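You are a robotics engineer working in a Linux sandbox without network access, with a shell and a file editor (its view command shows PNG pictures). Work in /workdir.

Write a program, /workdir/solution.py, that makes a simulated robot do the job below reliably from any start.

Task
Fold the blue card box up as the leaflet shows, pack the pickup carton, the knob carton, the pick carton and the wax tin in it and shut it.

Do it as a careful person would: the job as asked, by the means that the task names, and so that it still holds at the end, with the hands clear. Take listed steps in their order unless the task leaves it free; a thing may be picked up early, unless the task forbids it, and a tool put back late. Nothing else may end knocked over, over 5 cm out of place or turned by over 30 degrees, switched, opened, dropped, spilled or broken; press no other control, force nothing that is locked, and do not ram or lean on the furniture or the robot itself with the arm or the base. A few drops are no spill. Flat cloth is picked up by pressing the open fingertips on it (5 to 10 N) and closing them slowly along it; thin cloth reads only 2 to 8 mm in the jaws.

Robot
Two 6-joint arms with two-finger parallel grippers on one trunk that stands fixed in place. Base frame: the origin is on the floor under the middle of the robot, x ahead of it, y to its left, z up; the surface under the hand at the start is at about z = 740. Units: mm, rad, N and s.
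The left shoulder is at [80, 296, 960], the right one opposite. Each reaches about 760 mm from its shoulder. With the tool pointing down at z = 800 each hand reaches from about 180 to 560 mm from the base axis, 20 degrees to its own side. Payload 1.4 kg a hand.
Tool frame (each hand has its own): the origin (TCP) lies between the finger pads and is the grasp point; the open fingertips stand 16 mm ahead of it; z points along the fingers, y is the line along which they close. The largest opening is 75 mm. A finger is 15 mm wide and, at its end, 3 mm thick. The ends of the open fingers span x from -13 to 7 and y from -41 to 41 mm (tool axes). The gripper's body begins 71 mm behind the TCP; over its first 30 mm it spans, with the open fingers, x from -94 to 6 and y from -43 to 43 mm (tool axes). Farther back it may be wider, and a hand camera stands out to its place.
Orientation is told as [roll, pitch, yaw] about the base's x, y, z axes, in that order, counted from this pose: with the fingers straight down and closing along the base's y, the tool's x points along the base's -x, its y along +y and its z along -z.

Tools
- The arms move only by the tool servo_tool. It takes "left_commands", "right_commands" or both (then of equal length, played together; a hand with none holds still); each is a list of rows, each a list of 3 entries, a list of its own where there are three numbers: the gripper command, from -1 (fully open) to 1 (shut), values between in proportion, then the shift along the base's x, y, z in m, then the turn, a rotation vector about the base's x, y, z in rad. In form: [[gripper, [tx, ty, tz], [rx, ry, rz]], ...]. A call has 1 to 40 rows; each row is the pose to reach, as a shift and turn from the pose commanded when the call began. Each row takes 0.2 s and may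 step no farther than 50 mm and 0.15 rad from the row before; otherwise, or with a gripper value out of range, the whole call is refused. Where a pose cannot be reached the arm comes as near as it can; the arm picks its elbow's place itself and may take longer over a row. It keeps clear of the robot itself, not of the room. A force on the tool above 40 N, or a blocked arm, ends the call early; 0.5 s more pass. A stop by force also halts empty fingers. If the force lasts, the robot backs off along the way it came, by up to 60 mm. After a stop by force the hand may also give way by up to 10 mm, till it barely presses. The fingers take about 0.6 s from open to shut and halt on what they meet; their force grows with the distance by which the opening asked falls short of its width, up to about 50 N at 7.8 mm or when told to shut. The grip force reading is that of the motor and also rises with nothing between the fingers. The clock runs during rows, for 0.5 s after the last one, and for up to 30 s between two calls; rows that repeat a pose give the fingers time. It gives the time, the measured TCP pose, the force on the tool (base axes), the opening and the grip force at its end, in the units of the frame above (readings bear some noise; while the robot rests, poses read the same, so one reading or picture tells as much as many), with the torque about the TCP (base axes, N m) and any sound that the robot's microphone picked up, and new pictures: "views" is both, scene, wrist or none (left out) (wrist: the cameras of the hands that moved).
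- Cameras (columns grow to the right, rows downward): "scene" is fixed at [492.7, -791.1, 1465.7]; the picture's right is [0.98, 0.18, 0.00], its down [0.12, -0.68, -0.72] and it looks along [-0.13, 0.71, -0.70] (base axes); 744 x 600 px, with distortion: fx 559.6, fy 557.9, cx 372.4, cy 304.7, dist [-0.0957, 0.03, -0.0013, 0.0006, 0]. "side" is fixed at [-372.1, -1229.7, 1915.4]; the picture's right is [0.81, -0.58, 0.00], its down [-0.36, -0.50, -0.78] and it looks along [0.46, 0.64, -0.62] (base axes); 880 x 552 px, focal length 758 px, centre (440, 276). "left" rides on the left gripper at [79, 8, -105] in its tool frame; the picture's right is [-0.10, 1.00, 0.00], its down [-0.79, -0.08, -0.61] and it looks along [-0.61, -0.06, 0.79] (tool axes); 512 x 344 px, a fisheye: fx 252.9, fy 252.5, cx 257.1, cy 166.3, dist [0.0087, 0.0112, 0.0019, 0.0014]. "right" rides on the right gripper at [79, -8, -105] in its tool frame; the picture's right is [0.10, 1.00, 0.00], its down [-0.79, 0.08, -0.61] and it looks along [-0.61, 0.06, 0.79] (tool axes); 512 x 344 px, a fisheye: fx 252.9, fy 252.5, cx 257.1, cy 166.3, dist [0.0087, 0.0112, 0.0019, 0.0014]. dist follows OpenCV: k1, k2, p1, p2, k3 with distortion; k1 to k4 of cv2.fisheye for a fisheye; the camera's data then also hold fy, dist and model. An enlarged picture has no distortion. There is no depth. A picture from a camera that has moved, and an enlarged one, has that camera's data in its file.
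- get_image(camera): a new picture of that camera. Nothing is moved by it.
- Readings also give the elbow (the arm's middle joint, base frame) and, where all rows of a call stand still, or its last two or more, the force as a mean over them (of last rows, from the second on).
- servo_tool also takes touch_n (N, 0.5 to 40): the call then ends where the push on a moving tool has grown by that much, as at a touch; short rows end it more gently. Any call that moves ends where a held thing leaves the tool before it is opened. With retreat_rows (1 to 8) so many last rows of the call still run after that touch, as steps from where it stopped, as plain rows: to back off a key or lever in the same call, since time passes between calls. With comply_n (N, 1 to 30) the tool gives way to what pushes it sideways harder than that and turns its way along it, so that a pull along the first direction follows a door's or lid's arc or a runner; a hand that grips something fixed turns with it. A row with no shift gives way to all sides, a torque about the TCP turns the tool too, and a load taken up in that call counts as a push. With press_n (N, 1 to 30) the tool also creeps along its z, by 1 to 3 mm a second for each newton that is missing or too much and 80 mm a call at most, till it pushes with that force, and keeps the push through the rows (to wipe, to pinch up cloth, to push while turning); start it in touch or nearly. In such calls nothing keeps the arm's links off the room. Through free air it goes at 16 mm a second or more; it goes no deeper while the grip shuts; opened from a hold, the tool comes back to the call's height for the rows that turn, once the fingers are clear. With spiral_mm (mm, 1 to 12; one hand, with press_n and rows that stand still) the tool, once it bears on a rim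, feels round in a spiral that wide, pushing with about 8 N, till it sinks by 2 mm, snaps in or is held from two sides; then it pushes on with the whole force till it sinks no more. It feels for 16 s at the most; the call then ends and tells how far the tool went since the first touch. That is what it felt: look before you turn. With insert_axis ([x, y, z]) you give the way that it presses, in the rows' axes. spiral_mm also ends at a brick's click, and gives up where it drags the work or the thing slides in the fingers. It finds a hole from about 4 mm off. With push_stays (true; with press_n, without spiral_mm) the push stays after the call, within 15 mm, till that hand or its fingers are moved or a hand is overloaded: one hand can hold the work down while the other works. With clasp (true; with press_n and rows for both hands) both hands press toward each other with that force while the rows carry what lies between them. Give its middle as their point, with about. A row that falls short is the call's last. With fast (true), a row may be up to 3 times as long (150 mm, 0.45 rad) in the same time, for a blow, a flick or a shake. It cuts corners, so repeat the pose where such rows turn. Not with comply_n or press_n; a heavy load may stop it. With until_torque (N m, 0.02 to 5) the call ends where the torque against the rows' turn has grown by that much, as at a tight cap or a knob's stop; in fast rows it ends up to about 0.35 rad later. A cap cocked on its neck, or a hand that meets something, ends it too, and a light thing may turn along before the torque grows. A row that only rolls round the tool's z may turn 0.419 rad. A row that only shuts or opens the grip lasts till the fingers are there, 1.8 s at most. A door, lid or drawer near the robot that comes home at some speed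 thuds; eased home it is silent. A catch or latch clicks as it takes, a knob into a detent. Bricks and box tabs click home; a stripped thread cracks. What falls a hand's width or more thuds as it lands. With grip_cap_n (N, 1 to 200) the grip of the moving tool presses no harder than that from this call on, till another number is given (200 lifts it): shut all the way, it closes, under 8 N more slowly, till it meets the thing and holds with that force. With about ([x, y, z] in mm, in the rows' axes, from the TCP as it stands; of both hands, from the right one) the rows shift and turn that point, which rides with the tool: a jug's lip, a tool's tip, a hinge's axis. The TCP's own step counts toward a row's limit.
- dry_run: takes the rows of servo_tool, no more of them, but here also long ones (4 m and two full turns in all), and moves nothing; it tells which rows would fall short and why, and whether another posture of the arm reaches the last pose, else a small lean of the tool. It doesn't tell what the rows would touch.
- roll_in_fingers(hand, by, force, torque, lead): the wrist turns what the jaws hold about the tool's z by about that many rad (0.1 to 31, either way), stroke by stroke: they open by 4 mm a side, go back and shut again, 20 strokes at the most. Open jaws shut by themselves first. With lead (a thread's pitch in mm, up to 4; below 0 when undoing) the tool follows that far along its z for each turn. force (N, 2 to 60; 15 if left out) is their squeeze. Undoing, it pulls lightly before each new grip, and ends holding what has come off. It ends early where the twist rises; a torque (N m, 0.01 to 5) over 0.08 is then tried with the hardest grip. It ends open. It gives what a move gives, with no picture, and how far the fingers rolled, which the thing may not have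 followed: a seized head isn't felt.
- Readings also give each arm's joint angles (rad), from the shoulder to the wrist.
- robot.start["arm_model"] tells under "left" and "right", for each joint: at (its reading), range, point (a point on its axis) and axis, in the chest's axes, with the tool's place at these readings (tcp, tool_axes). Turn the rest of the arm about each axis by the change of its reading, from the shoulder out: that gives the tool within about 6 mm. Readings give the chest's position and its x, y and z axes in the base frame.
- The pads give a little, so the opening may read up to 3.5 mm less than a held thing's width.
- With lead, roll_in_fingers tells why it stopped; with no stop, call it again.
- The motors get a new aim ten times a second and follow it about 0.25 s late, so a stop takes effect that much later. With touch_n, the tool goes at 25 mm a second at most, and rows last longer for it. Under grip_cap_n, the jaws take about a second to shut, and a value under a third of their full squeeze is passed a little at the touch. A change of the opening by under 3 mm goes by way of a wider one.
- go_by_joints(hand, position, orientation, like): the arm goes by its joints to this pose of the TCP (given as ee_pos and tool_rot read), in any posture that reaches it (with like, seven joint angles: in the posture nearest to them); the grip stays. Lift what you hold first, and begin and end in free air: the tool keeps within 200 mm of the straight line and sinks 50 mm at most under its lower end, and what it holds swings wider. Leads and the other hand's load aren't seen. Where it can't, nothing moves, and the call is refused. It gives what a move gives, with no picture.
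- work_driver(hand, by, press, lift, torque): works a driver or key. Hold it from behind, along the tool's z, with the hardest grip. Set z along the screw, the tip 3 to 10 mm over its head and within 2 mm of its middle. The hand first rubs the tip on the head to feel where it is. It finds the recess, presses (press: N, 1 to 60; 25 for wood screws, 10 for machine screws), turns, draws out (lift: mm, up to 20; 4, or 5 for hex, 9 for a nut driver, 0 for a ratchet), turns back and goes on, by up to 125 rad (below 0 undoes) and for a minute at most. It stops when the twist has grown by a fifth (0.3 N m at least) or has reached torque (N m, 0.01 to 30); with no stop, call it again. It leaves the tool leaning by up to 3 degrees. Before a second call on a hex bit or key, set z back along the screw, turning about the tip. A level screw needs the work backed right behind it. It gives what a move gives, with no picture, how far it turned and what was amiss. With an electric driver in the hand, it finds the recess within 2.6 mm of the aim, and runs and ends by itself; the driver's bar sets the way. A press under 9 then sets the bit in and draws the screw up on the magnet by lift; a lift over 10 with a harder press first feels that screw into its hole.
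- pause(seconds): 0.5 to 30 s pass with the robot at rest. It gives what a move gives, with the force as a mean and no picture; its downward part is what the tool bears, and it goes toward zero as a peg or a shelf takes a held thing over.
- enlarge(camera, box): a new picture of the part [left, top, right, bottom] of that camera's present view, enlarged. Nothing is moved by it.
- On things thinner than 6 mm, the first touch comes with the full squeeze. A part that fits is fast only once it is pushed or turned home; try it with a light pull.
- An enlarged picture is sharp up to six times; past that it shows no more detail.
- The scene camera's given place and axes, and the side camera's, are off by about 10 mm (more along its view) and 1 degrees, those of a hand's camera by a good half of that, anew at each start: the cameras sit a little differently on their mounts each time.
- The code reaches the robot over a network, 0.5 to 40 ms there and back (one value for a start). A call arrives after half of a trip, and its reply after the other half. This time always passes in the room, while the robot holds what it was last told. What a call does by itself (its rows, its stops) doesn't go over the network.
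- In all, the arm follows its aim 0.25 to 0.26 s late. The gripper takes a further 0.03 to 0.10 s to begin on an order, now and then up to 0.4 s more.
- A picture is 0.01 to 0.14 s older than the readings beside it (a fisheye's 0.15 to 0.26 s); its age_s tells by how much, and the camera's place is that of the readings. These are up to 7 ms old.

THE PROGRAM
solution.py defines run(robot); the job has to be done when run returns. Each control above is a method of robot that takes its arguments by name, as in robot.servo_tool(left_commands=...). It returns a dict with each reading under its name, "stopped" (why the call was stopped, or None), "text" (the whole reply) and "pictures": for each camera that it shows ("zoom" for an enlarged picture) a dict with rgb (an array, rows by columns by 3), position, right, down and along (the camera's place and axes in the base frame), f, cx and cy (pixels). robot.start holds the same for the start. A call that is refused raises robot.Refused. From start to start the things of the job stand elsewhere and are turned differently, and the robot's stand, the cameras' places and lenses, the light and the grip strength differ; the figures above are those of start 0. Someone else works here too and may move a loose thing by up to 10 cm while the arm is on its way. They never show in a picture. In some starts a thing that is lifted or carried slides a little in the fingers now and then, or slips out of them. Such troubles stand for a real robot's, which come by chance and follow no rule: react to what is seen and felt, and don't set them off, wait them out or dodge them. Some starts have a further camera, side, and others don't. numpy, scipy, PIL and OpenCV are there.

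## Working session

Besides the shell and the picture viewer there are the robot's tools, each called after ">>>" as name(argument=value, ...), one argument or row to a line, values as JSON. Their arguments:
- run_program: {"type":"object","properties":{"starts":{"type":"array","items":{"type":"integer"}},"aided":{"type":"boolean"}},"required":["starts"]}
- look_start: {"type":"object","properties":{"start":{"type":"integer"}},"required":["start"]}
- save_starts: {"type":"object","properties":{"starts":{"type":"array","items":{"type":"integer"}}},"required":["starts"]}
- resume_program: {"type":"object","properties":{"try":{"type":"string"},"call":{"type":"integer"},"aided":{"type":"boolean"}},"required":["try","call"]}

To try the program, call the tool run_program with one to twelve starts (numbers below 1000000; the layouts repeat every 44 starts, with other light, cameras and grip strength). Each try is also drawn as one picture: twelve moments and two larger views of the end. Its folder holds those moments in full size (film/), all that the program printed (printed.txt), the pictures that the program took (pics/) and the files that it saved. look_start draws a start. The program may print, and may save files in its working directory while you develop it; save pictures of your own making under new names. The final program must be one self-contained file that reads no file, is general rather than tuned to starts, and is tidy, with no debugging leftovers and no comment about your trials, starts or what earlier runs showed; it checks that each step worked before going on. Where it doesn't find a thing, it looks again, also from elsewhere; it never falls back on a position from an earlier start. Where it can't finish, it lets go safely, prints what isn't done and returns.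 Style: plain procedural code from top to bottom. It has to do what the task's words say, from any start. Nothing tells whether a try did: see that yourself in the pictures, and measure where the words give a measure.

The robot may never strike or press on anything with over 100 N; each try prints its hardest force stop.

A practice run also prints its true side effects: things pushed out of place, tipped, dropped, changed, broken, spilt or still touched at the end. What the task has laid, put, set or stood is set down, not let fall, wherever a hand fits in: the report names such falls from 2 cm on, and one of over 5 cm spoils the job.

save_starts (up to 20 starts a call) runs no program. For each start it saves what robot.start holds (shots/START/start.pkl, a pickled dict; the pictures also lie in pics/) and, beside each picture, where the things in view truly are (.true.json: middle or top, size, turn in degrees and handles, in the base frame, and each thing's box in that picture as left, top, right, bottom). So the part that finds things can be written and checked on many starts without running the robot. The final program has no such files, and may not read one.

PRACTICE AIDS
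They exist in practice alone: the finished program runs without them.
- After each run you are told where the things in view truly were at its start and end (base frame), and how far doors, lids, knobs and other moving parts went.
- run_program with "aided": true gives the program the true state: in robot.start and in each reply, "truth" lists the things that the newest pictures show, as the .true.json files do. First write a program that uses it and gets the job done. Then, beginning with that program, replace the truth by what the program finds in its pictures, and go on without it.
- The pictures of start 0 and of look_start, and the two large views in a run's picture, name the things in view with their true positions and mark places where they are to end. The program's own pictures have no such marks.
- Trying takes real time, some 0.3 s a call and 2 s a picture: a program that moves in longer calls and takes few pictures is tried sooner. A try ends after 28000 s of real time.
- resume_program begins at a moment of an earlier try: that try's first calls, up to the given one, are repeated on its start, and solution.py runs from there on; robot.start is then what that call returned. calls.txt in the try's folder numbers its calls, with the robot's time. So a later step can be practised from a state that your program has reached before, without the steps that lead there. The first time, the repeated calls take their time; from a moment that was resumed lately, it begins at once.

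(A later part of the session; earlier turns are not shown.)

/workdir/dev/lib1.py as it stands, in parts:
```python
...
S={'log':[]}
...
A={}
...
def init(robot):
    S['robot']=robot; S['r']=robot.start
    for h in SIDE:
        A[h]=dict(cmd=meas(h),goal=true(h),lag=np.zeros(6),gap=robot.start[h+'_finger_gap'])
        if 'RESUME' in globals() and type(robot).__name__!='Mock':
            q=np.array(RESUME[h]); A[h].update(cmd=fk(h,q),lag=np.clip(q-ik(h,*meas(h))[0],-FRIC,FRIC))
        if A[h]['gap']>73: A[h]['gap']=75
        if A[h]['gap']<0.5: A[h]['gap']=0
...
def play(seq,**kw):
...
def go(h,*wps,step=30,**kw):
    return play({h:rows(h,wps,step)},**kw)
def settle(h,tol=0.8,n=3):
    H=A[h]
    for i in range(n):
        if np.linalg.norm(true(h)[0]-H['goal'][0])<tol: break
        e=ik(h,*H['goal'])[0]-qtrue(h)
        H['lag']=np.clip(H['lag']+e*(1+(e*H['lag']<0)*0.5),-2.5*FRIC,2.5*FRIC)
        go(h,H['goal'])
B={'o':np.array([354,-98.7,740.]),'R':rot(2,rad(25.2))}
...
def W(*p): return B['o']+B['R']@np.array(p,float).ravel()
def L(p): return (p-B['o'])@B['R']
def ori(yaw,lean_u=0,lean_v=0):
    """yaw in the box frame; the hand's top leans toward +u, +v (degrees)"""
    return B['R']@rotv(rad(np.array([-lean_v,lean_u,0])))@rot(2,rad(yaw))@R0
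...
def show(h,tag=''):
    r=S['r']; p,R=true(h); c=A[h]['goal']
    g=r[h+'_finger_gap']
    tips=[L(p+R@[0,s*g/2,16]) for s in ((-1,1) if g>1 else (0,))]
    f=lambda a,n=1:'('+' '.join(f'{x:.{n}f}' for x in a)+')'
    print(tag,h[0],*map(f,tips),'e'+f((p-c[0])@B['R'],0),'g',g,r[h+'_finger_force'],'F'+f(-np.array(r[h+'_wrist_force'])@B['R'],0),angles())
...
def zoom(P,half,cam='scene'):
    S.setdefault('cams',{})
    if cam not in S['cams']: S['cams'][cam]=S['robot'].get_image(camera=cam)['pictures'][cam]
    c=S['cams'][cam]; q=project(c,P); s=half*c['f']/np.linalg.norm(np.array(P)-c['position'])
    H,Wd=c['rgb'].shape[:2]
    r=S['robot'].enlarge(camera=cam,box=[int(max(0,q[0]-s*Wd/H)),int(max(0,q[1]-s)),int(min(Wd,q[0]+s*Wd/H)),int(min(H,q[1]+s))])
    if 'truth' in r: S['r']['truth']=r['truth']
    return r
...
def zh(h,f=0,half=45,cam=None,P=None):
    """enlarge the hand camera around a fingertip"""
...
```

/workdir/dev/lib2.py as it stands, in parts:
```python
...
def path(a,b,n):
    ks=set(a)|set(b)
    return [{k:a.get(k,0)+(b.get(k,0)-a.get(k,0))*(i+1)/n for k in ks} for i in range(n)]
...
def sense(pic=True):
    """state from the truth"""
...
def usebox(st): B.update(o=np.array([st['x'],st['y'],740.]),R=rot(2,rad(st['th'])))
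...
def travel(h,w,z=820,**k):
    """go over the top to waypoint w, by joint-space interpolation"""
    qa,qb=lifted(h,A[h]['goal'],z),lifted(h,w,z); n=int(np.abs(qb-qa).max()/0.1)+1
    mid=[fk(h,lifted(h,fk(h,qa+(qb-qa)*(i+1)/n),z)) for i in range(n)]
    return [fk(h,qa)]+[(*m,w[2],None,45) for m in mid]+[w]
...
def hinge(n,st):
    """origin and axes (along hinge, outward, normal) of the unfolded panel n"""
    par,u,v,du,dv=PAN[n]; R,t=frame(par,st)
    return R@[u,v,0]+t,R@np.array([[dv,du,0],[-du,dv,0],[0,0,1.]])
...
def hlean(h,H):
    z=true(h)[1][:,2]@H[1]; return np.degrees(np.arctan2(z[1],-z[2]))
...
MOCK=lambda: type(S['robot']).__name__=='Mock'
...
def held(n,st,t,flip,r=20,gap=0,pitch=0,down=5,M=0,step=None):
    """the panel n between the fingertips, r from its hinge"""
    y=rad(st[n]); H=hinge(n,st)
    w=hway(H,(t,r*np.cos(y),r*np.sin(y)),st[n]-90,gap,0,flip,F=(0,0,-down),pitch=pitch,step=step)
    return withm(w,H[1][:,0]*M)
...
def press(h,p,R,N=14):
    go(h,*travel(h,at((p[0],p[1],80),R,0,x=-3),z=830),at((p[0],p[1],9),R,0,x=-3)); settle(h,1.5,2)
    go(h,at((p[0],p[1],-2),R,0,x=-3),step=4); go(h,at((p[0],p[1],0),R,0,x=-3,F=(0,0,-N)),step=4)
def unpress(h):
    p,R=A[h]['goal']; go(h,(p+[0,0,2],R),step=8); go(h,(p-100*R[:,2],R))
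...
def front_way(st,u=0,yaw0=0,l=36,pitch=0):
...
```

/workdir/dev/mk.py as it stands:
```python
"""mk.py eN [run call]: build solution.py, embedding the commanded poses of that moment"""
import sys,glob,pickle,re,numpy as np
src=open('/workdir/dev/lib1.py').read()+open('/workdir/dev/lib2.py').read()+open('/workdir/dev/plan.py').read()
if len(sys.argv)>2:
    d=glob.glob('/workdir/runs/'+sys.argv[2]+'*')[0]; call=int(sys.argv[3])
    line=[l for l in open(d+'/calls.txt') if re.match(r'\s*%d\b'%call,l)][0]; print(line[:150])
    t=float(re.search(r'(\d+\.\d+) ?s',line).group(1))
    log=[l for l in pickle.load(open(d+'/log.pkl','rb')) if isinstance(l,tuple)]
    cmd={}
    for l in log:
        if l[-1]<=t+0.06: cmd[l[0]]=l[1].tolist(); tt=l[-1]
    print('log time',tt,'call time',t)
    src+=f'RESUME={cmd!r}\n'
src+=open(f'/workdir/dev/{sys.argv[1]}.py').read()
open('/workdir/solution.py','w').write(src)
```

>>> run_program(
  starts=[0],
  aided=true,
)

```text
start 0: the program ran to its end; ended at 262 s after 158 calls; force stops 0; side effects: order box is still touched; picture: runs/042_start0/film.png
truly, at the start (base frame, mm): blue card box middle [354.0, -99.0, 741.0], turned -155.0 degrees; pickup carton middle [388.0, 181.0, 753.0], turned -76.0 degrees; blue card box inside top [355.0, -100.0, 743.0], turned -155.0 degrees; knob carton middle [244.0, 146.0, 752.0], turned -35.0 degrees; pick carton middle [293.0, 256.0, 749.0], turned 123.0 degrees; wax tin middle [518.0, 220.0, 749.0], turned 92.0 degrees; blue card box right front ear middle [192.0, -56.0, 741.0], turned to -0.0 degrees (shut 90.0, open 0.0); blue card box right side middle [238.0, -153.0, 741.0], turned to -0.0 degrees (shut 90.0, open 0.0); blue card box front wall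 middle [308.0, -1.0, 741.0], turned to -0.0 degrees (shut 90.0, open 0.0); blue card box wall top middle [295.0, 26.0, 741.0], turned to 0.0 degrees (shut 90.0, open 0.0); new roller middle [338.0, 360.0, 758.0], turned -70.0 degrees; blue card box inner wall middle [283.0, 53.0, 741.0], turned to 0.0 degrees (shut 90.0, open 0.0); blue card box right back ear middle [284.0, -250.0, 741.0], turned to 0.0 degrees (shut 90.0, open 0.0); blue card box back wall middle [400.0, -196.0, 741.0], turned to -0.0 degrees (shut 90.0, open 0.0); crank middle [353.0, 485.0, 805.0], turned -90.0 degrees; blue card box left front ear middle [424.0, 53.0, 741.0], turned to -0.0 degrees (shut 90.0, open 0.0)
truly, at the end (base frame, mm): blue card box middle [370.0, -96.0, 741.0], turned 174.0 degrees; pickup carton middle [388.0, 181.0, 753.0], turned -76.0 degrees; blue card box inside top [370.0, -98.0, 743.0], turned 174.0 degrees; knob carton middle [244.0, 146.0, 752.0], turned -35.0 degrees; pick carton middle [293.0, 256.0, 749.0], turned 123.0 degrees; wax tin middle [518.0, 220.0, 749.0], turned 92.0 degrees; blue card box right front ear middle [293.0, 0.0, 777.0], turned to 71.5 degrees (shut 90.0, open 0.0); blue card box back wall middle [359.0, -204.0, 741.0], turned to 0.1 degrees (shut 90.0, open 0.0); blue card box left side middle [481.0, -108.0, 766.0], turned to 68.4 degrees (shut 90.0, open 0.0); blue card box right side middle [258.0, -84.0, 766.0], turned to 65.1 degrees (shut 90.0, open 0.0); blue card box front wall middle [382.0, 11.0, 742.0], turned to 0.2 degrees (shut 90.0, open 0.0); blue card box wall top middle [385.0, 41.0, 742.0], turned to -1.1 degrees (shut 90.0, open 0.0); blue card box inner wall middle [388.0, 69.0, 750.0], turned to 19.1 degrees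 (shut 90.0, open 0.0); blue card box left back ear middle [469.0, -215.0, 766.0], turned to 0.1 degrees (shut 90.0, open 0.0); blue card box right back ear middle [247.0, -191.0, 765.0], turned to -0.6 degrees (shut 90.0, open 0.0); blue card box left front ear middle [465.0, -18.0, 776.0], turned to 69.5 degrees (shut 90.0, open 0.0)
truly, parts that move: blue card box right front ear turns from 90 (shut) to 0 (open) degrees: -0 at the start, -0.3 to 124.4 on the way, 71.5 at the end; blue card box right side turns from 90 (shut) to 0 (open) degrees: -0 at the start, -0 to 124.4 on the way, 65.1 at the end; blue card box front wall turns from 90 (shut) to 0 (open) degrees: -0 at the start, -0.3 to 0.7 on the way, 0.2 at the end; blue card box wall top turns from 90 (shut) to 0 (open) degrees: 0 at the start, -1.1 to 5.1 on the way, -1.1 at the end; blue card box inner wall turns from 90 (shut) to 0 (open) degrees: 0 at the start, -0.3 to 42.1 on the way, 19.1 at the end; blue card box right back ear turns from 90 (shut) to 0 (open) degrees: 0 at the start, -0.7 to 0.7 on the way, -0.6 at the end; blue card box back wall turns from 90 (shut) to 0 (open) degrees: -0 at the start, -0.4 to 1.1 on the way, 0.1 at the end; blue card box left front ear turns from 90 (shut) to 0 (open) degrees: -0 at the start, -0 to 126.4 on the way, 69.5 at the end
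(right hand): the held thing left the tool; the commanded pose is now the measured one
STOP stopped in row 1 (right hand): the held thing left the tool; the commanded pose is now the measured one
closed:g14.5 f2.8 l-0.9 o[ 9.1 -0.2] i[-5.4  0.1] e72.7
pinch:g2.1 f49.9 l-1.3 o[-5.7 17. ] i[-7.8 17. ] e83.9
ST x=350 y=-102 th=26 S-=2 S+=84
over r (85.1 29.6 12.9) (81.4 29.6 9.0) e(-2 2 -3) g 5.4 50.4 F(-0 -0 -19) | box[-13.  -1.   3.] 1 t1 S+128.2 S-1.5
[-1.25, 3.26, -0.4]
ST x=381 y=-128 th=-25 S-=1 S+=75
down:g74.7 f0.1 l-2.0 o[59.2 -2.6] i[-15.5   0. ] e1.2
7:g50.1 f11.0 l-0.9 o[52.9 -1.7] i[ 2.8 -0.9] e3.6
top:g49.4 f12.2 l44.1 o[34.9 34.3] i[-0.6 -0. ] e49.2
back:g68.0 f0.0 l-1.4 o[65.5 -2.2] i[-2.4 -0.5] e23.0
closed:g51.4 f9.7 l-1.3 o[48.4 -1.8] i[-3.  -0.6] e23.5
top:g49.6 f0.0 l44.2 o[30.6 35. ] i[-5.   0.4] e68.3
back:g68.0 f0.1 l-1.3 o[60.3 -1.5] i[-7.7 -0. ] e35.9
closed:g15.4 f1.8 l-0.7 o[12.2 -0.2] i[-3.2  0. ] e77.3
pinch:g2.2 f34.2 l-2.0 o[-9.6 19.7] i[-11.8  19.8] e82.1
ST x=393 y=-133 th=-25 S-=82 BW=1 S+=75
over r (-76.5 2.4 35.2) (-78.8 2.4 37.7) e(8 6 23) g 3.4 40.5 F(8 5 -17) | box[25.  4. 19.] 0 t10 S-121.6 S+74.5
[-0.63, -2.85, -0.47]
ST x=370 y=-98 th=-6 S-=72 S+=74
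down:g71.5 f0.2 l-2.2 o[58.8 -4. ] i[-12.7  -1.3] e-0.0
7:g46.9 f10.2 l-1.5 o[55.3 -2.7] i[ 8.4 -1.5] e2.6
top:g46.8 f9.5 l44.0 o[37.2 34.8] i[3.6 2.3] e42.1
ST x=370 y=-96 th=-6 S-=71 WT=-1 IW=19 S+=74
ST x=370 y=-96 th=-6 S-=71 WT=-1 IW=19 S+=74
ear start l (152.1 123.1 10.2) e(-2 0 -4) g 0.0 38.5 F(7 -2 -2) | S+74.4 S-71.4 WT-1.1 IW19.2
mid l (71.8 105.1 33.5) e(-3 -3 -3) g 0.0 38.3 F(-7 1 1) | FE+57.6 WT-1.1 IW19.2 S+77.1 S-71.4
over l (76.2 47.9 45.7) e(6 -7 7) g 0.0 38.4 F(4 -4 -2) | FE+126.4 S+68.2 S-71.4 WT-1.1 IW19.2
over l (72.3 53.8 37.8) e(2 -2 -1) g 0.0 38.5 F(1 -1 -0) | FE+122.1 S+68.3 WT-1.1 S-71.4 IW19.2
done l (67.5 109.8 87.4) e(-4 4 -4) g 0.0 38.7 F(4 -2 3) | FE+69.5 S+68.4 S-71.4 WT-1.1 IW19.2
ear start l (-182.8 119.2 6.2) e(-1 -0 0) g 0.0 39.5 F(1 -1 -3) | S+68.4 S-71.4 FE+69.5 WT-1.1
mid l (-78.3 102.3 40.2) e(2 -1 0) g 0.0 38.1 F(6 -3 0) | FE-60.2 WT-1.1 IW19.1 S+68.4 S-70.8 FE+69.5
over l (-81.6 53.6 41.5) e(-4 -5 1) g 0.0 38.7 F(2 -2 -2) | FE-124.4 S-65.0 S+68.4 WT-1.1 IW19.1 FE+69.5
over l (-79.4 55.8 40.8) e(-2 -3 1) g 0.0 38.5 F(3 -2 -1) | FE-123.8 S-65.0 S+68.4 WT-1.1 IW19.1 FE+69.5
done l (-77.5 107.8 91.1) e(1 5 -4) g 0.0 38.1 F(3 -2 3) | FE-71.5 S+68.4 S-65.1 WT-1.1 IW19.1 FE+69.5
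ST x=370 y=-96 th=-6 FE-=72 S-=65 WT=-1 IW=19 FE+=70 S+=68
```

```bash
cd /workdir; grep -n pause runs/042_start0/calls.txt | head; sed -n '36,44p' runs/042_start0/calls.txt; head -14 runs/042_start0/printed.txt | cut -c1-100
```

```text
16:16 27.9 s pause
28:28 47.5 s pause
39:39 67.2 s pause
61:61 98.0 s pause
82:82 129.2 s pause
92:92 147.4 s pause
113:113 179.8 s pause
133:133 213.0 s pause
149:149 238.4 s pause
156:156 258.0 s pause
36 59.7 s servo_tool
37 60.9 s servo_tool
38 63.7 s servo_tool
39 67.2 s pause
40 68.7 s servo_tool
41 72.3 s servo_tool
42 73.0 s servo_tool
43 73.8 s servo_tool
44 74.9 s servo_tool
ST x=354 y=-99 th=25
down:g74.7 f0.0 l-2.0 o[60.2 -4.2] i[-14.5  -1.6] e0.0
7:g49.5 f9.3 l-1.3 o[51.7 -2.8] i[ 2.2 -1.7] e1.9
top:g49.4 f9.1 l44.4 o[32.1 36.7] i[-3.2  2.1] e47.3
back:g67.3 f0.1 l-1.4 o[58.1 -3.4] i[-9.1 -1.7] e21.3
closed:g47.4 f8.6 l-0.2 o[44.6 -1.3] i[-2.8 -1.1] e25.3
TEXT stopped in row 8 (right hand): the held thing left the tool; the commanded pose is now the meas
STOP stopped in row 8 (right hand): the held thing left the tool; the commanded pose is now the meas
top:g46.2 f0.1 l16.4 o[43.8 23.3] i[-0.5 10.2] e23.3
back:g67.6 f0.3 l-1.4 o[64.2 -2.4] i[-3.4 -0.7] e17.9
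closed:g48.6 f14.8 l-0.7 o[47.9 -0.8] i[-0.7 -0.2] e18.8
top:g47.2 f7.3 l44.0 o[29.5 34.9] i[-4.4  2.1] e64.0
back:g68.0 f0.2 l-1.2 o[59.5 -1.7] i[-8.5 -0.3] e30.7
TEXT stopped in row 1 (right hand): the held thing left the tool; the commanded pose is now the meas
```

```bash
cd /workdir; sed -n '56,62p;108,114p' runs/042_start0/calls.txt | tr '\n' ';'; cat >> dev/lib2.py <<'E'
def grip(h,g,n=1):
    H=A[h]; return play({h:[(*H['goal'],g,H.get('wr',np.zeros(6)))]*n})
E
cat > dev/e13.py <<'E'
def run(robot):
    init(robot); h='right'; st=sense(False); n='S+'; t=-30; flip=-1; st[n]=90
    if MOCK(): go(h,*travel(h,held(n,st,t,flip,down=0)))
    A[h]['gap']=0
    zh(h,0,60); show(h)
    for y in (105,120,127,134):
        nx={**st,n:y}
        go(h,*[held(n,s,t,flip,M=0.002*s[n],down=3) for s in path(st,nx,3)],step=15); st=nx; show(h,y); print(S['r'][h+'_ft_torque'],hlean(h,hinge(n,st))); zh(h,0,60)
E
python3 dev/mk.py e13 042 59; python3 dev/mock.py | tail -2
```

```text
56 86.7 s servo_tool;57 88.0 s servo_tool;58 89.0 s servo_tool;59 90.1 s servo_tool;60 92.5 s servo_tool;61 98.0 s pause;62 100.5 s servo_tool;108 168.0 s servo_tool;109 169.9 s servo_tool;110 170.9 s servo_tool;111 172.0 s servo_tool;112 174.3 s servo_tool;113 179.8 s pause;114 182.4 s servo_tool;59 90.1 s servo_tool

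log time 90.1 call time 90.1
mock ok 5 calls 10 s
tight (call: arms, body) {}
```

>>> resume_program(
  try="runs/042_start0",
  call=59,
  aided=true,
)

```text
start 0: the program ran to its end; ended at 95 s after 14 calls; force stops 0; side effects: order box is still touched; order box left side is still touched; picture: runs/043_start0/film.png
truly, at the start (base frame, mm): blue card box middle [354.0, -99.0, 741.0], turned -155.0 degrees; pickup carton middle [388.0, 181.0, 753.0], turned -76.0 degrees; blue card box inside top [355.0, -100.0, 743.0], turned -155.0 degrees; knob carton middle [244.0, 146.0, 752.0], turned -35.0 degrees; pick carton middle [293.0, 256.0, 749.0], turned 123.0 degrees; wax tin middle [518.0, 220.0, 749.0], turned 92.0 degrees; blue card box right front ear middle [192.0, -56.0, 741.0], turned to -0.0 degrees (shut 90.0, open 0.0); blue card box right side middle [238.0, -153.0, 741.0], turned to -0.0 degrees (shut 90.0, open 0.0); blue card box front wall middle [308.0, -1.0, 741.0], turned to -0.0 degrees (shut 90.0, open 0.0); blue card box wall top middle [295.0, 26.0, 741.0], turned to 0.0 degrees (shut 90.0, open 0.0); new roller middle [338.0, 360.0, 758.0], turned -70.0 degrees; blue card box inner wall middle [283.0, 53.0, 741.0], turned to 0.0 degrees (shut 90.0, open 0.0); blue card box right back ear middle [284.0, -250.0, 741.0], turned to 0.0 degrees (shut 90.0, open 0.0); blue card box back wall middle [400.0, -196.0, 741.0], turned to -0.0 degrees (shut 90.0, open 0.0); crank middle [353.0, 485.0, 805.0], turned -90.0 degrees; blue card box left front ear middle [424.0, 53.0, 741.0], turned to -0.0 degrees (shut 90.0, open 0.0)
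truly, at the end (base frame, mm): blue card box middle [341.0, -107.0, 747.0], turned -153.0 degrees; pickup carton middle [388.0, 181.0, 753.0], turned -76.0 degrees; blue card box inside top [342.0, -108.0, 749.0], turned -153.0 degrees; knob carton middle [244.0, 146.0, 752.0], turned -35.0 degrees; pick carton middle [293.0, 256.0, 749.0], turned 123.0 degrees; wax tin middle [518.0, 220.0, 749.0], turned 92.0 degrees; blue card box left side middle [418.0, -68.0, 774.0], turned to 123.6 degrees (shut 90.0, open 0.0); blue card box left front ear middle [369.0, 28.0, 774.0], turned to 0.0 degrees (shut 90.0, open 0.0); blue card box front wall middle [293.0, -10.0, 747.0], turned to 0.2 degrees (shut 90.0, open 0.0); blue card box left back ear middle [466.0, -164.0, 774.0], turned to 0.1 degrees (shut 90.0, open 0.0); blue card box wall top middle [279.0, 17.0, 747.0], turned to -0.1 degrees (shut 90.0, open 0.0); blue card box back wall middle [390.0, -203.0, 747.0], turned to 0.6 degrees (shut 90.0, open 0.0); blue card box inner wall middle [266.0, 43.0, 747.0], turned to -0.0 degrees (shut 90.0, open 0.0); blue card box right side middle [227.0, -164.0, 741.0], turned to 3.2 degrees (shut 90.0, open 0.0); blue card box right front ear middle [179.0, -68.0, 742.0], turned to 0.1 degrees (shut 90.0, open 0.0); blue card box left lid wing middle [543.0, -245.0, 755.0], turned to 0.1 degrees (shut 90.0, open 0.0)
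truly, parts that move: blue card box right front ear turns from 90 (shut) to 0 (open) degrees: -0 at the start, -0 to 0.1 on the way, 0.1 at the end; blue card box right side turns from 90 (shut) to 0 (open) degrees: -0 at the start, -0 to 3.2 on the way, 3.2 at the end; blue card box front wall turns from 90 (shut) to 0 (open) degrees: -0 at the start, -0 to 0.4 on the way, 0.2 at the end; blue card box wall top turns from 90 (shut) to 0 (open) degrees: 0 at the start, -0.1 to 0 on the way, -0.1 at the end; blue card box inner wall turns from 90 (shut) to 0 (open) degrees: 0 at the start, 0 to 0 on the way, -0 at the end; blue card box right back ear turns from 90 (shut) to 0 (open) degrees: 0 at the start, 0 to 0 on the way, 0 at the end; blue card box back wall turns from 90 (shut) to 0 (open) degrees: -0 at the start, -0.3 to 0.6 on the way, 0.6 at the end; blue card box left front ear turns from 90 (shut) to 0 (open) degrees: -0 at the start, -0 to -0 on the way, 0 at the end
ST x=350 y=-102 th=26 S+=84 S-=2
 r (101.4 28.8 18.3) (99.3 28.8 18.3) e(0 0 0) g 2.1 50.2 F(-8 -1 1) | box[ 0.  0. 10.] 0 t4 S+83.9 S-1.6
105 r (92.4 29.3 11.8) (90.4 29.3 11.3) e(-4 2 -9) g 2.1 49.7 F(-8 -3 2) | box[-8. -1.  5.] 1 t2 S+99.5 S-1.9
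[-0.34, 0.36, 0.01] 13.211973376076093
120 r (89.3 29.6 15.6) (87.2 29.6 14.4) e(-3 2 -4) g 2.4 50.0 F(-6 -1 -3) | box[-9. -1.  6.] 1 t3 S+111.9 S-2.7
[-0.67, 1.14, -0.11] 28.518612291761638
127 r (88.6 29.6 16.4) (86.4 29.6 14.8) e(-2 3 -2) g 2.7 50.3 F(-6 -2 -8) | box[-9. -1.  6.] 1 t3 S+118.1 S-2.7
[-1.09, 2.23, -0.33] 35.501966782046196
134 r (87.5 29.6 18.3) (85.2 29.6 16.2) e(-1 3 2) g 3.1 50.0 F(-3 -2 -16) | box[-10.  -1.   7.] 1 t3 S+123.6 S-3.2
[-1.27, 2.84, -0.58] 42.193992228261834
```

```bash
cd /workdir; python3 dev/mont.py last '*zoom' 3 500 0.6
```

```text
/workdir/runs/043_start0 5
```

View /tmp/m.png

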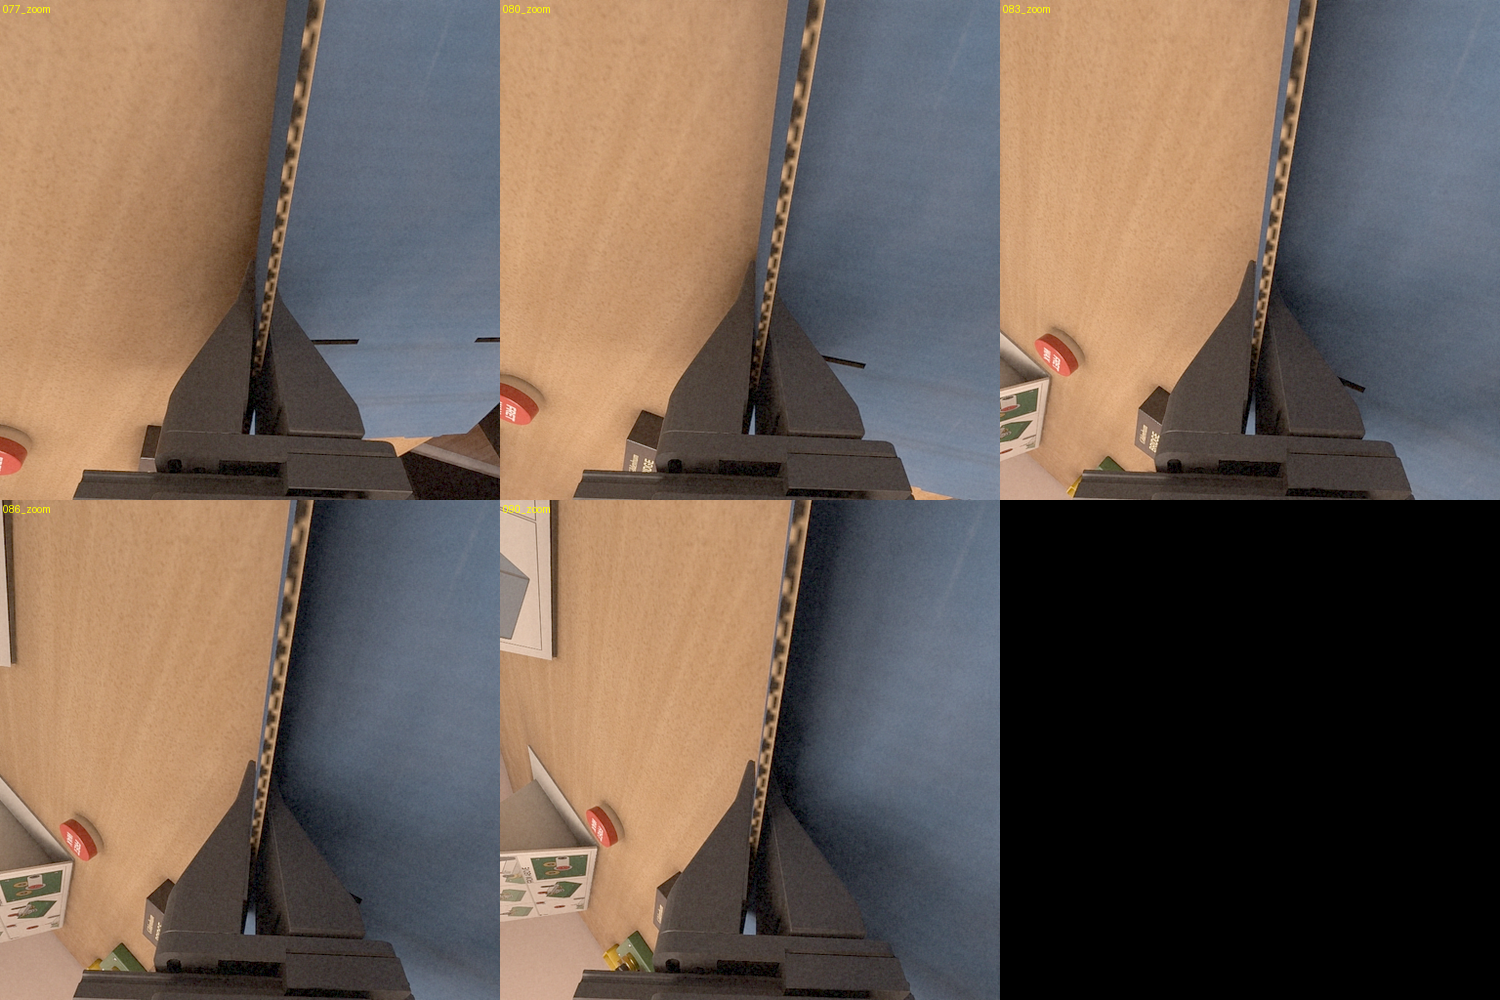

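```bash
cd /workdir; tail -3 runs/042_start0/calls.txt; cat > dev/e14.py <<'E'
def run(robot):
    init(robot); h='left'; st=sense(False)
    if MOCK():
        st=dict(x=370,y=-96,th=-6,IW=19); usebox(st); press('right',(0,-25),ori(0,0,-20))
    W_=front_way(st,u=0)
    a=W_[0]; a0=(a[0]+B['R']@[0,10,3],a[1],0)
    go(h,*travel(h,(a0[0]+[0,0,40],a[1],0),z=830),a0); settle(h,2,1); show(h,'start')
    for i,w in enumerate(W_):
        go(h,w,step=10); show(h,i); print('   ',round(w[2]),(L(w[0])).round(0))
        if i%3==0: zoom(W(0,90,40),110)
    grip(h,0,5); show(h,'shut'); zoom(W(0,90,40),110)
    grip(h,50,3); p,R=A[h]['goal']; go(h,(p+[0,0,90],R)); unpress('right'); sense()
E
python3 dev/mk.py e14 042 158; python3 dev/mock.py | tail -22
```

```text
156 258.0 s pause
157 261.7 s servo_tool
158 261.7 s enlarge
158 261.7 s enlarge

log time 261.7 call time 261.7
ST x=354 y=-99 th=25
    0 [ -3. 191.   3.]
    0 [ -3. 187.  32.]
    0 [ -3. 176.  58.]
    0 [ -3. 158.  79.]
    0 [ -3. 138.  94.]
    30 [ -3. 131.  96.]
    60 [ -3. 121.  92.]
    60 [ -3. 102.  89.]
    60 [-3. 85. 81.]
    56 [-3. 77. 74.]
    48 [-3. 70. 67.]
    44 [-3. 68. 59.]
    40 [-3. 68. 53.]
    34 [-3. 68. 46.]
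    27 [-3. 70. 41.]
    21 [-3. 73. 38.]
    15 [-3. 76. 36.]
ST x=354 y=-99 th=25
mock ok 29 calls 33 s
tight (call: arms, body) {}
```

```bash
cd /workdir && ls && ls dev && wc -l dev/*.py && cat dev/lib1.py
```

```text
dev
pics
runs
shots
solution.py
start0
camutil.py
coll.py
e1.py
e10.py
e11.py
e12.py
e13.py
e14.py
e2.py
e3.py
e4.py
e5.py
e6.py
e7.py
e8.py
e9.py
flatfit.py
kin.py
lib0.py
lib1.py
lib2.py
mk.py
mock.py
mont.py
plan.py
spheres.pkl
   27 dev/camutil.py
   17 dev/coll.py
   19 dev/e1.py
   18 dev/e10.py
   31 dev/e11.py
   20 dev/e12.py
    8 dev/e13.py
   12 dev/e14.py
   22 dev/e2.py
   14 dev/e3.py
   28 dev/e4.py
   18 dev/e5.py
   10 dev/e6.py
   13 dev/e7.py
   16 dev/e8.py
    4 dev/e9.py
   51 dev/flatfit.py
   36 dev/kin.py
   78 dev/lib0.py
  185 dev/lib1.py
  196 dev/lib2.py
   15 dev/mk.py
   39 dev/mock.py
   25 dev/mont.py
   63 dev/plan.py
  965 total
import numpy as np, cv2, pickle
from scipy.spatial.transform import Rotation as Rot
np.set_printoptions(precision=1,suppress=True,linewidth=150)
R0=np.diag([-1.,1,-1])
S={'log':[]}
rad=np.radians
def rotv(v): return Rot.from_rotvec(v).as_matrix()
def rv(R): return Rot.from_matrix(R).as_rotvec()
def rpy(r,p,y): return Rot.from_euler('xyz',[r,p,y]).as_matrix()@R0
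def meas(h,r=None):
    r=r or S['r']
    return np.array(r[h+'_ee_pos'],float), rpy(*r[h+'_tool_rot'])
# kinematics; q has the six moving joints
Q_REF=np.array([0,0,np.pi/2,np.pi/2,np.pi/2,0])
Q_LO=np.array([-2.583,-1.535,0.035,-1.535,0.035,-2.059]); Q_HI=np.array([3.019,2.059,3.054,1.535,3.106,2.059])
SIDE={'left':1,'right':-1}
def rot(a,t):
    c,s=np.cos(t),np.sin(t)
    if a==0: return np.array([[1,0,0],[0,c,-s],[0,s,c]])
    if a==1: return np.array([[c,0,s],[0,1,0],[-s,0,c]])
    return np.array([[c,-s,0],[s,c,0],[0,0,1]])
def fk(h,q,full=False):
    s=SIDE[h]; d=np.asarray(q)-Q_REF
    R1=rot(2,-s*d[0]); P1=np.array([60,300.*s,960]); P2=P1+R1@[20,0,0]
    R2=R1@rot(1,d[1]); P3=P2+R2@[0,0,264]
    R3=R2@rot(1,d[2]); P4=P3+R3@[245,0,60]
    R4=R3@rot(1,d[3]); P5=P4+R4@[0,0,-74]
    R5=R4@rot(0,s*d[4]); R6=R5@rot(2,s*d[5])
    p=P5+R6@[-44,0,-166.3]; R=R6@R0
    if not full: return p,R
    y=R1[:,1]
    return p,R,np.array([[0,0,-s],y,y,y,s*R4[:,0],s*R5[:,2]]),np.array([P1,P2,P3,P4,P5,P5])
def ik(h,p,R):
    """returns q and margin to the limits (rad; negative if out of reach)"""
    s=SIDE[h]; R6=R@R0; W=p+R6@[44,0,166.3]-[60,300.*s,960]
    az=np.arctan2(W[1],W[0]); M=rot(2,-az)@R6
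    b=np.arcsin(np.clip(-M[1,2],-1,1)); a=np.arctan2(M[0,2],M[2,2]); c=np.arctan2(M[1,0],M[1,1])
    x=np.hypot(W[0],W[1])-20+74*np.sin(a); z=W[2]+74*np.cos(a)
    L1,L2=264,np.hypot(245,60); D=np.hypot(x,z)
    k=(D*D-L1*L1-L2*L2)/(2*L1*L2); e=np.arccos(np.clip(k,-1,1))
    q2=np.arctan2(x,z)-np.arctan2(L2*np.sin(e),L1+L2*np.cos(e)); d3=e-np.arctan2(245,60)
    q=Q_REF+[-s*az,q2,d3,a-q2-d3,s*b,s*c]
    return q,min((q-Q_LO).min(),(Q_HI-q).min(),(1-k)*3)
def joints(h,r=None):
    return np.delete((r or S['r'])[h+'_joint angles'],2)
def jac(h,q):
    p,R,A,P=fk(h,q,True)
    return np.c_[np.cross(A,p-P),A].T
FRIC=rad([0.3,0.65,0.5,0.45,0.35,0.35])
DQ={'right':rad([0.56,-0.09,0.64,-0.46,1.45,0.07]),'left':rad([-0.47,0.35,0.13,-0.14,-1.19,-0.95])}
A={}
def qtrue(h): return ik(h,*meas(h))[0]+DQ[h]
def true(h): return fk(h,qtrue(h))
def init(robot):
    S['robot']=robot; S['r']=robot.start
    for h in SIDE:
        A[h]=dict(cmd=meas(h),goal=true(h),lag=np.zeros(6),gap=robot.start[h+'_finger_gap'])
        if 'RESUME' in globals() and type(robot).__name__!='Mock':
            q=np.array(RESUME[h]); A[h].update(cmd=fk(h,q),lag=np.clip(q-ik(h,*meas(h))[0],-FRIC,FRIC))
        if A[h]['gap']>73: A[h]['gap']=75
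        if A[h]['gap']<0.5: A[h]['gap']=0
def G(gap): return float(np.clip(1-2*gap/75,-1,1))
def interp(a,b,t):
    return a[0]+(b[0]-a[0])*t, rotv(rv(b[1]@a[1].T)*t)@a[1]
KP=np.array([80,80,80,10,10,10.])
def rows(h,wps,step=30,astep=0.11):
    """waypoint: (p,R,gap,wrench,step); wrench = force (base) and torque about the TCP that the hand exerts"""
    cur=A[h]['goal']; g=A[h]['gap']; f=A[h].get('wr',np.zeros(6)); out=[]
    for w in wps:
        w=list(w)+[None]*5
        p=np.array(w[0],float) if w[0] is not None else cur[0]; R=w[1] if w[1] is not None else cur[1]
        g1=w[2] if w[2] is not None else g
        f1=w[3] if w[3] is not None else np.zeros(6)
        st=w[4] or step
        n=max(1,int(np.ceil(max(np.linalg.norm(p-cur[0])/st,np.linalg.norm(rv(R@cur[1].T))/min(astep,st/60),abs(g1-g)/max(st*1.5,6.5),np.linalg.norm((f1-f)[:3])/3)-1e-6)))
        m=n if S.get('ramp') else max(1,min(n,int(abs(g1-g)/3.2)))
        out+=[(*interp(cur,(p,R),(i+1)/n),g+(g1-g)*np.ceil((i+1)/n*m-1e-9)/m,f+(f1-f)*(i+1)/n) for i in range(n)]
        cur=(p,R); g=g1; f=f1
    return out
def play(seq,**kw):
    n=max(len(v) for v in seq.values())
    seq={h:v+[v[-1]]*(n-len(v)) for h,v in seq.items()}
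    for i in range(0,n,40):
        a={}
        for h,v in seq.items():
            H=A[h]; p0,Q0=H['cmd']; out=[]; qp=ik(h,*H['goal'])[0]
            for p,R,g,f in v[i:i+40]:
                q,m=ik(h,p,R)
                H['lag']=np.clip(H['lag']+1.5*(q-qp),np.minimum(-FRIC,H['lag']),np.maximum(FRIC,H['lag'])); qp=q
                qc=q-DQ[h]+H['lag']+jac(h,q).T@f/1000/KP
                m=min(m,(qc-Q_LO).min(),(Q_HI-qc).min())
                if m<-0.05: print('LIMIT',h,p,np.degrees(qc),round(m,2)); raise SystemExit
                qc=np.clip(qc,Q_LO+0.006,Q_HI-0.006)
                c=fk(h,qc)
                out.append([G(g),((c[0]-p0)/1000).tolist(),rv(c[1]@Q0.T).tolist()])
            H.update(cmd=c,goal=(p,R),gap=g,wr=f); a[h+'_commands']=out
        k=dict(kw)
        if i+40<n: k.pop('views',None)
        r=S['robot'].servo_tool(**a,**k); S['r']=r
        for h in SIDE: S['log'].append((h,ik(h,*A[h]['cmd'])[0],ik(h,*meas(h))[0],r[h+'_wrist_force'],r[h+'_ft_torque'],A[h].get('wr',np.zeros(6)),h in seq,r['time']))
        pickle.dump(S['log'],open('log.pkl','wb'))
        extra=[l for l in r['text'].split('\n') if not l.startswith(('time','left_','right_','chest','left joints','right joints','truth','stops so far'))]
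        if extra: print('TEXT',' / '.join(extra)[:300])
        if r['stopped']:
            print('STOP',r['stopped'])
            for h in seq: A[h].update(cmd=meas(h),goal=true(h),lag=np.zeros(6),wr=np.zeros(6))
            break
    return r
def go(h,*wps,step=30,**kw):
    return play({h:rows(h,wps,step)},**kw)
def settle(h,tol=0.8,n=3):
    H=A[h]
    for i in range(n):
        if np.linalg.norm(true(h)[0]-H['goal'][0])<tol: break
        e=ik(h,*H['goal'])[0]-qtrue(h)
        H['lag']=np.clip(H['lag']+e*(1+(e*H['lag']<0)*0.5),-2.5*FRIC,2.5*FRIC)
        go(h,H['goal'])
B={'o':np.array([354,-98.7,740.]),'R':rot(2,rad(25.2))}
def setbox():
    for t in S['r']['truth']:
        if t['name']=='blue card box': B.update(o=np.array([*t['centre'][:2],740.]),R=rot(2,rad(t['yaw']+180)))
def W(*p): return B['o']+B['R']@np.array(p,float).ravel()
def L(p): return (p-B['o'])@B['R']
def ori(yaw,lean_u=0,lean_v=0):
    """yaw in the box frame; the hand's top leans toward +u, +v (degrees)"""
    return B['R']@rotv(rad(np.array([-lean_v,lean_u,0])))@rot(2,rad(yaw))@R0
def at(p,R,gap=0,f=0,x=0,F=(0,0,0),ff=None,step=None):
    """waypoint with the tip of finger f (-1, 0, 1) at box point p, pushing with F (box axes) at finger ff"""
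    F=B['R']@np.array(F,float); ff=f if ff is None else ff
    return (W(p)-R@[x,f*gap/2,16],R,gap,np.r_[F,np.cross(R@[x,ff*gap/2,16],F)],step)
def show(h,tag=''):
    r=S['r']; p,R=true(h); c=A[h]['goal']
    g=r[h+'_finger_gap']
    tips=[L(p+R@[0,s*g/2,16]) for s in ((-1,1) if g>1 else (0,))]
    f=lambda a,n=1:'('+' '.join(f'{x:.{n}f}' for x in a)+')'
    print(tag,h[0],*map(f,tips),'e'+f((p-c[0])@B['R'],0),'g',g,r[h+'_finger_force'],'F'+f(-np.array(r[h+'_wrist_force'])@B['R'],0),angles())
def project(c,P):
    P=np.asarray(P,float)-c['position']
    x,y,z=P@c['right'],P@c['down'],P@c['along']
    m=c.get('model')
    if m=='fisheye':
        r=np.hypot(x,y)+1e-9; t=np.arctan2(r,z); k=c['dist']
        d=t*(1+k[0]*t**2+k[1]*t**4+k[2]*t**6+k[3]*t**8)
        a,b=x/r*d,y/r*d
    else:
        a,b=x/z,y/z
        if m=='radial':
            k1,k2,p1,p2,k3=c['dist']; r2=a*a+b*b; s=1+k1*r2+k2*r2*r2+k3*r2**3
            a,b=a*s+2*p1*a*b+p2*(r2+2*a*a),b*s+p1*(r2+2*b*b)+2*p2*a*b
    return np.stack([c['f']*a+c['cx'],c.get('fy',c['f'])*b+c['cy']],-1)
def zoom(P,half,cam='scene'):
    S.setdefault('cams',{})
    if cam not in S['cams']: S['cams'][cam]=S['robot'].get_image(camera=cam)['pictures'][cam]
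    c=S['cams'][cam]; q=project(c,P); s=half*c['f']/np.linalg.norm(np.array(P)-c['position'])
    H,Wd=c['rgb'].shape[:2]
    r=S['robot'].enlarge(camera=cam,box=[int(max(0,q[0]-s*Wd/H)),int(max(0,q[1]-s)),int(min(Wd,q[0]+s*Wd/H)),int(min(H,q[1]+s))])
    if 'truth' in r: S['r']['truth']=r['truth']
    return r
def keep(r):
    S['log'].append({k:v for k,v in r.items()}); pickle.dump(S['log'],open('log.pkl','wb'))
AB={'right side':'S-','left side':'S+','right front ear':'FE-','left front ear':'FE+','right back ear':'BE-','left back ear':'BE+','front wall':'FW','wall top':'WT','inner wall':'IW','back wall':'BW','lid':'LID','right lid wing':'W-','left lid wing':'W+','lid flap':'FL'}
def angles():
    o=[]
    for t in S['r'].get('truth',[]):
        n=t['name']
        if n=='blue card box':
            d=L(np.array(t['centre'])); a=(t['yaw']+180-np.degrees(np.arctan2(B['R'][1,0],B['R'][0,0]))+180)%360-180
            if np.abs(d[:2]).max()>1.2 or d[2]>2.5 or abs(a)>0.9 or t['tilt']: o.insert(0,f"box{np.round(d)} {a:.0f} t{t['tilt']}")
        elif 'now' in t and 'blue' in n and abs(t["now"])>1.05: o.append(f"{AB[n[14:]]}{t['now']:.1f}")
    return '| '+' '.join(o)
def zh(h,f=0,half=45,cam=None,P=None):
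    """enlarge the hand camera around a fingertip"""
    cam=cam or h
    c=dict(S['robot'].start['pictures'][cam]) if cam in S['robot'].start.get('pictures',{}) else S['robot'].get_image(camera=cam)['pictures'][cam]
    s=SIDE[cam]; p,R=true(cam)
    c.update(position=p+R@[79,8*s,-105],right=R@[-0.1*s,1,0],down=R@[-.79,-.08*s,-.61],along=R@[-.61,-.06*s,.79])
    if P is None:
        p,R=true(h); P=p+R@[0,f*S['r'][h+'_finger_gap']/2,16]
    q=project(c,P); s=half*c['f']/np.linalg.norm(P-c['position'])
    r=S['robot'].enlarge(camera=cam,box=[int(max(0,q[0]-s*1.49)),int(max(0,q[1]-s)),int(min(512,q[0]+s*1.49)),int(min(344,q[1]+s))])
    if 'truth' in r: S['r']['truth']=r['truth']
    return r
def go2(left,right,step=30,**kw):
    a,b=rows('left',left,step),rows('right',right,step)
    return play({'left':a,'right':b},**kw)
```

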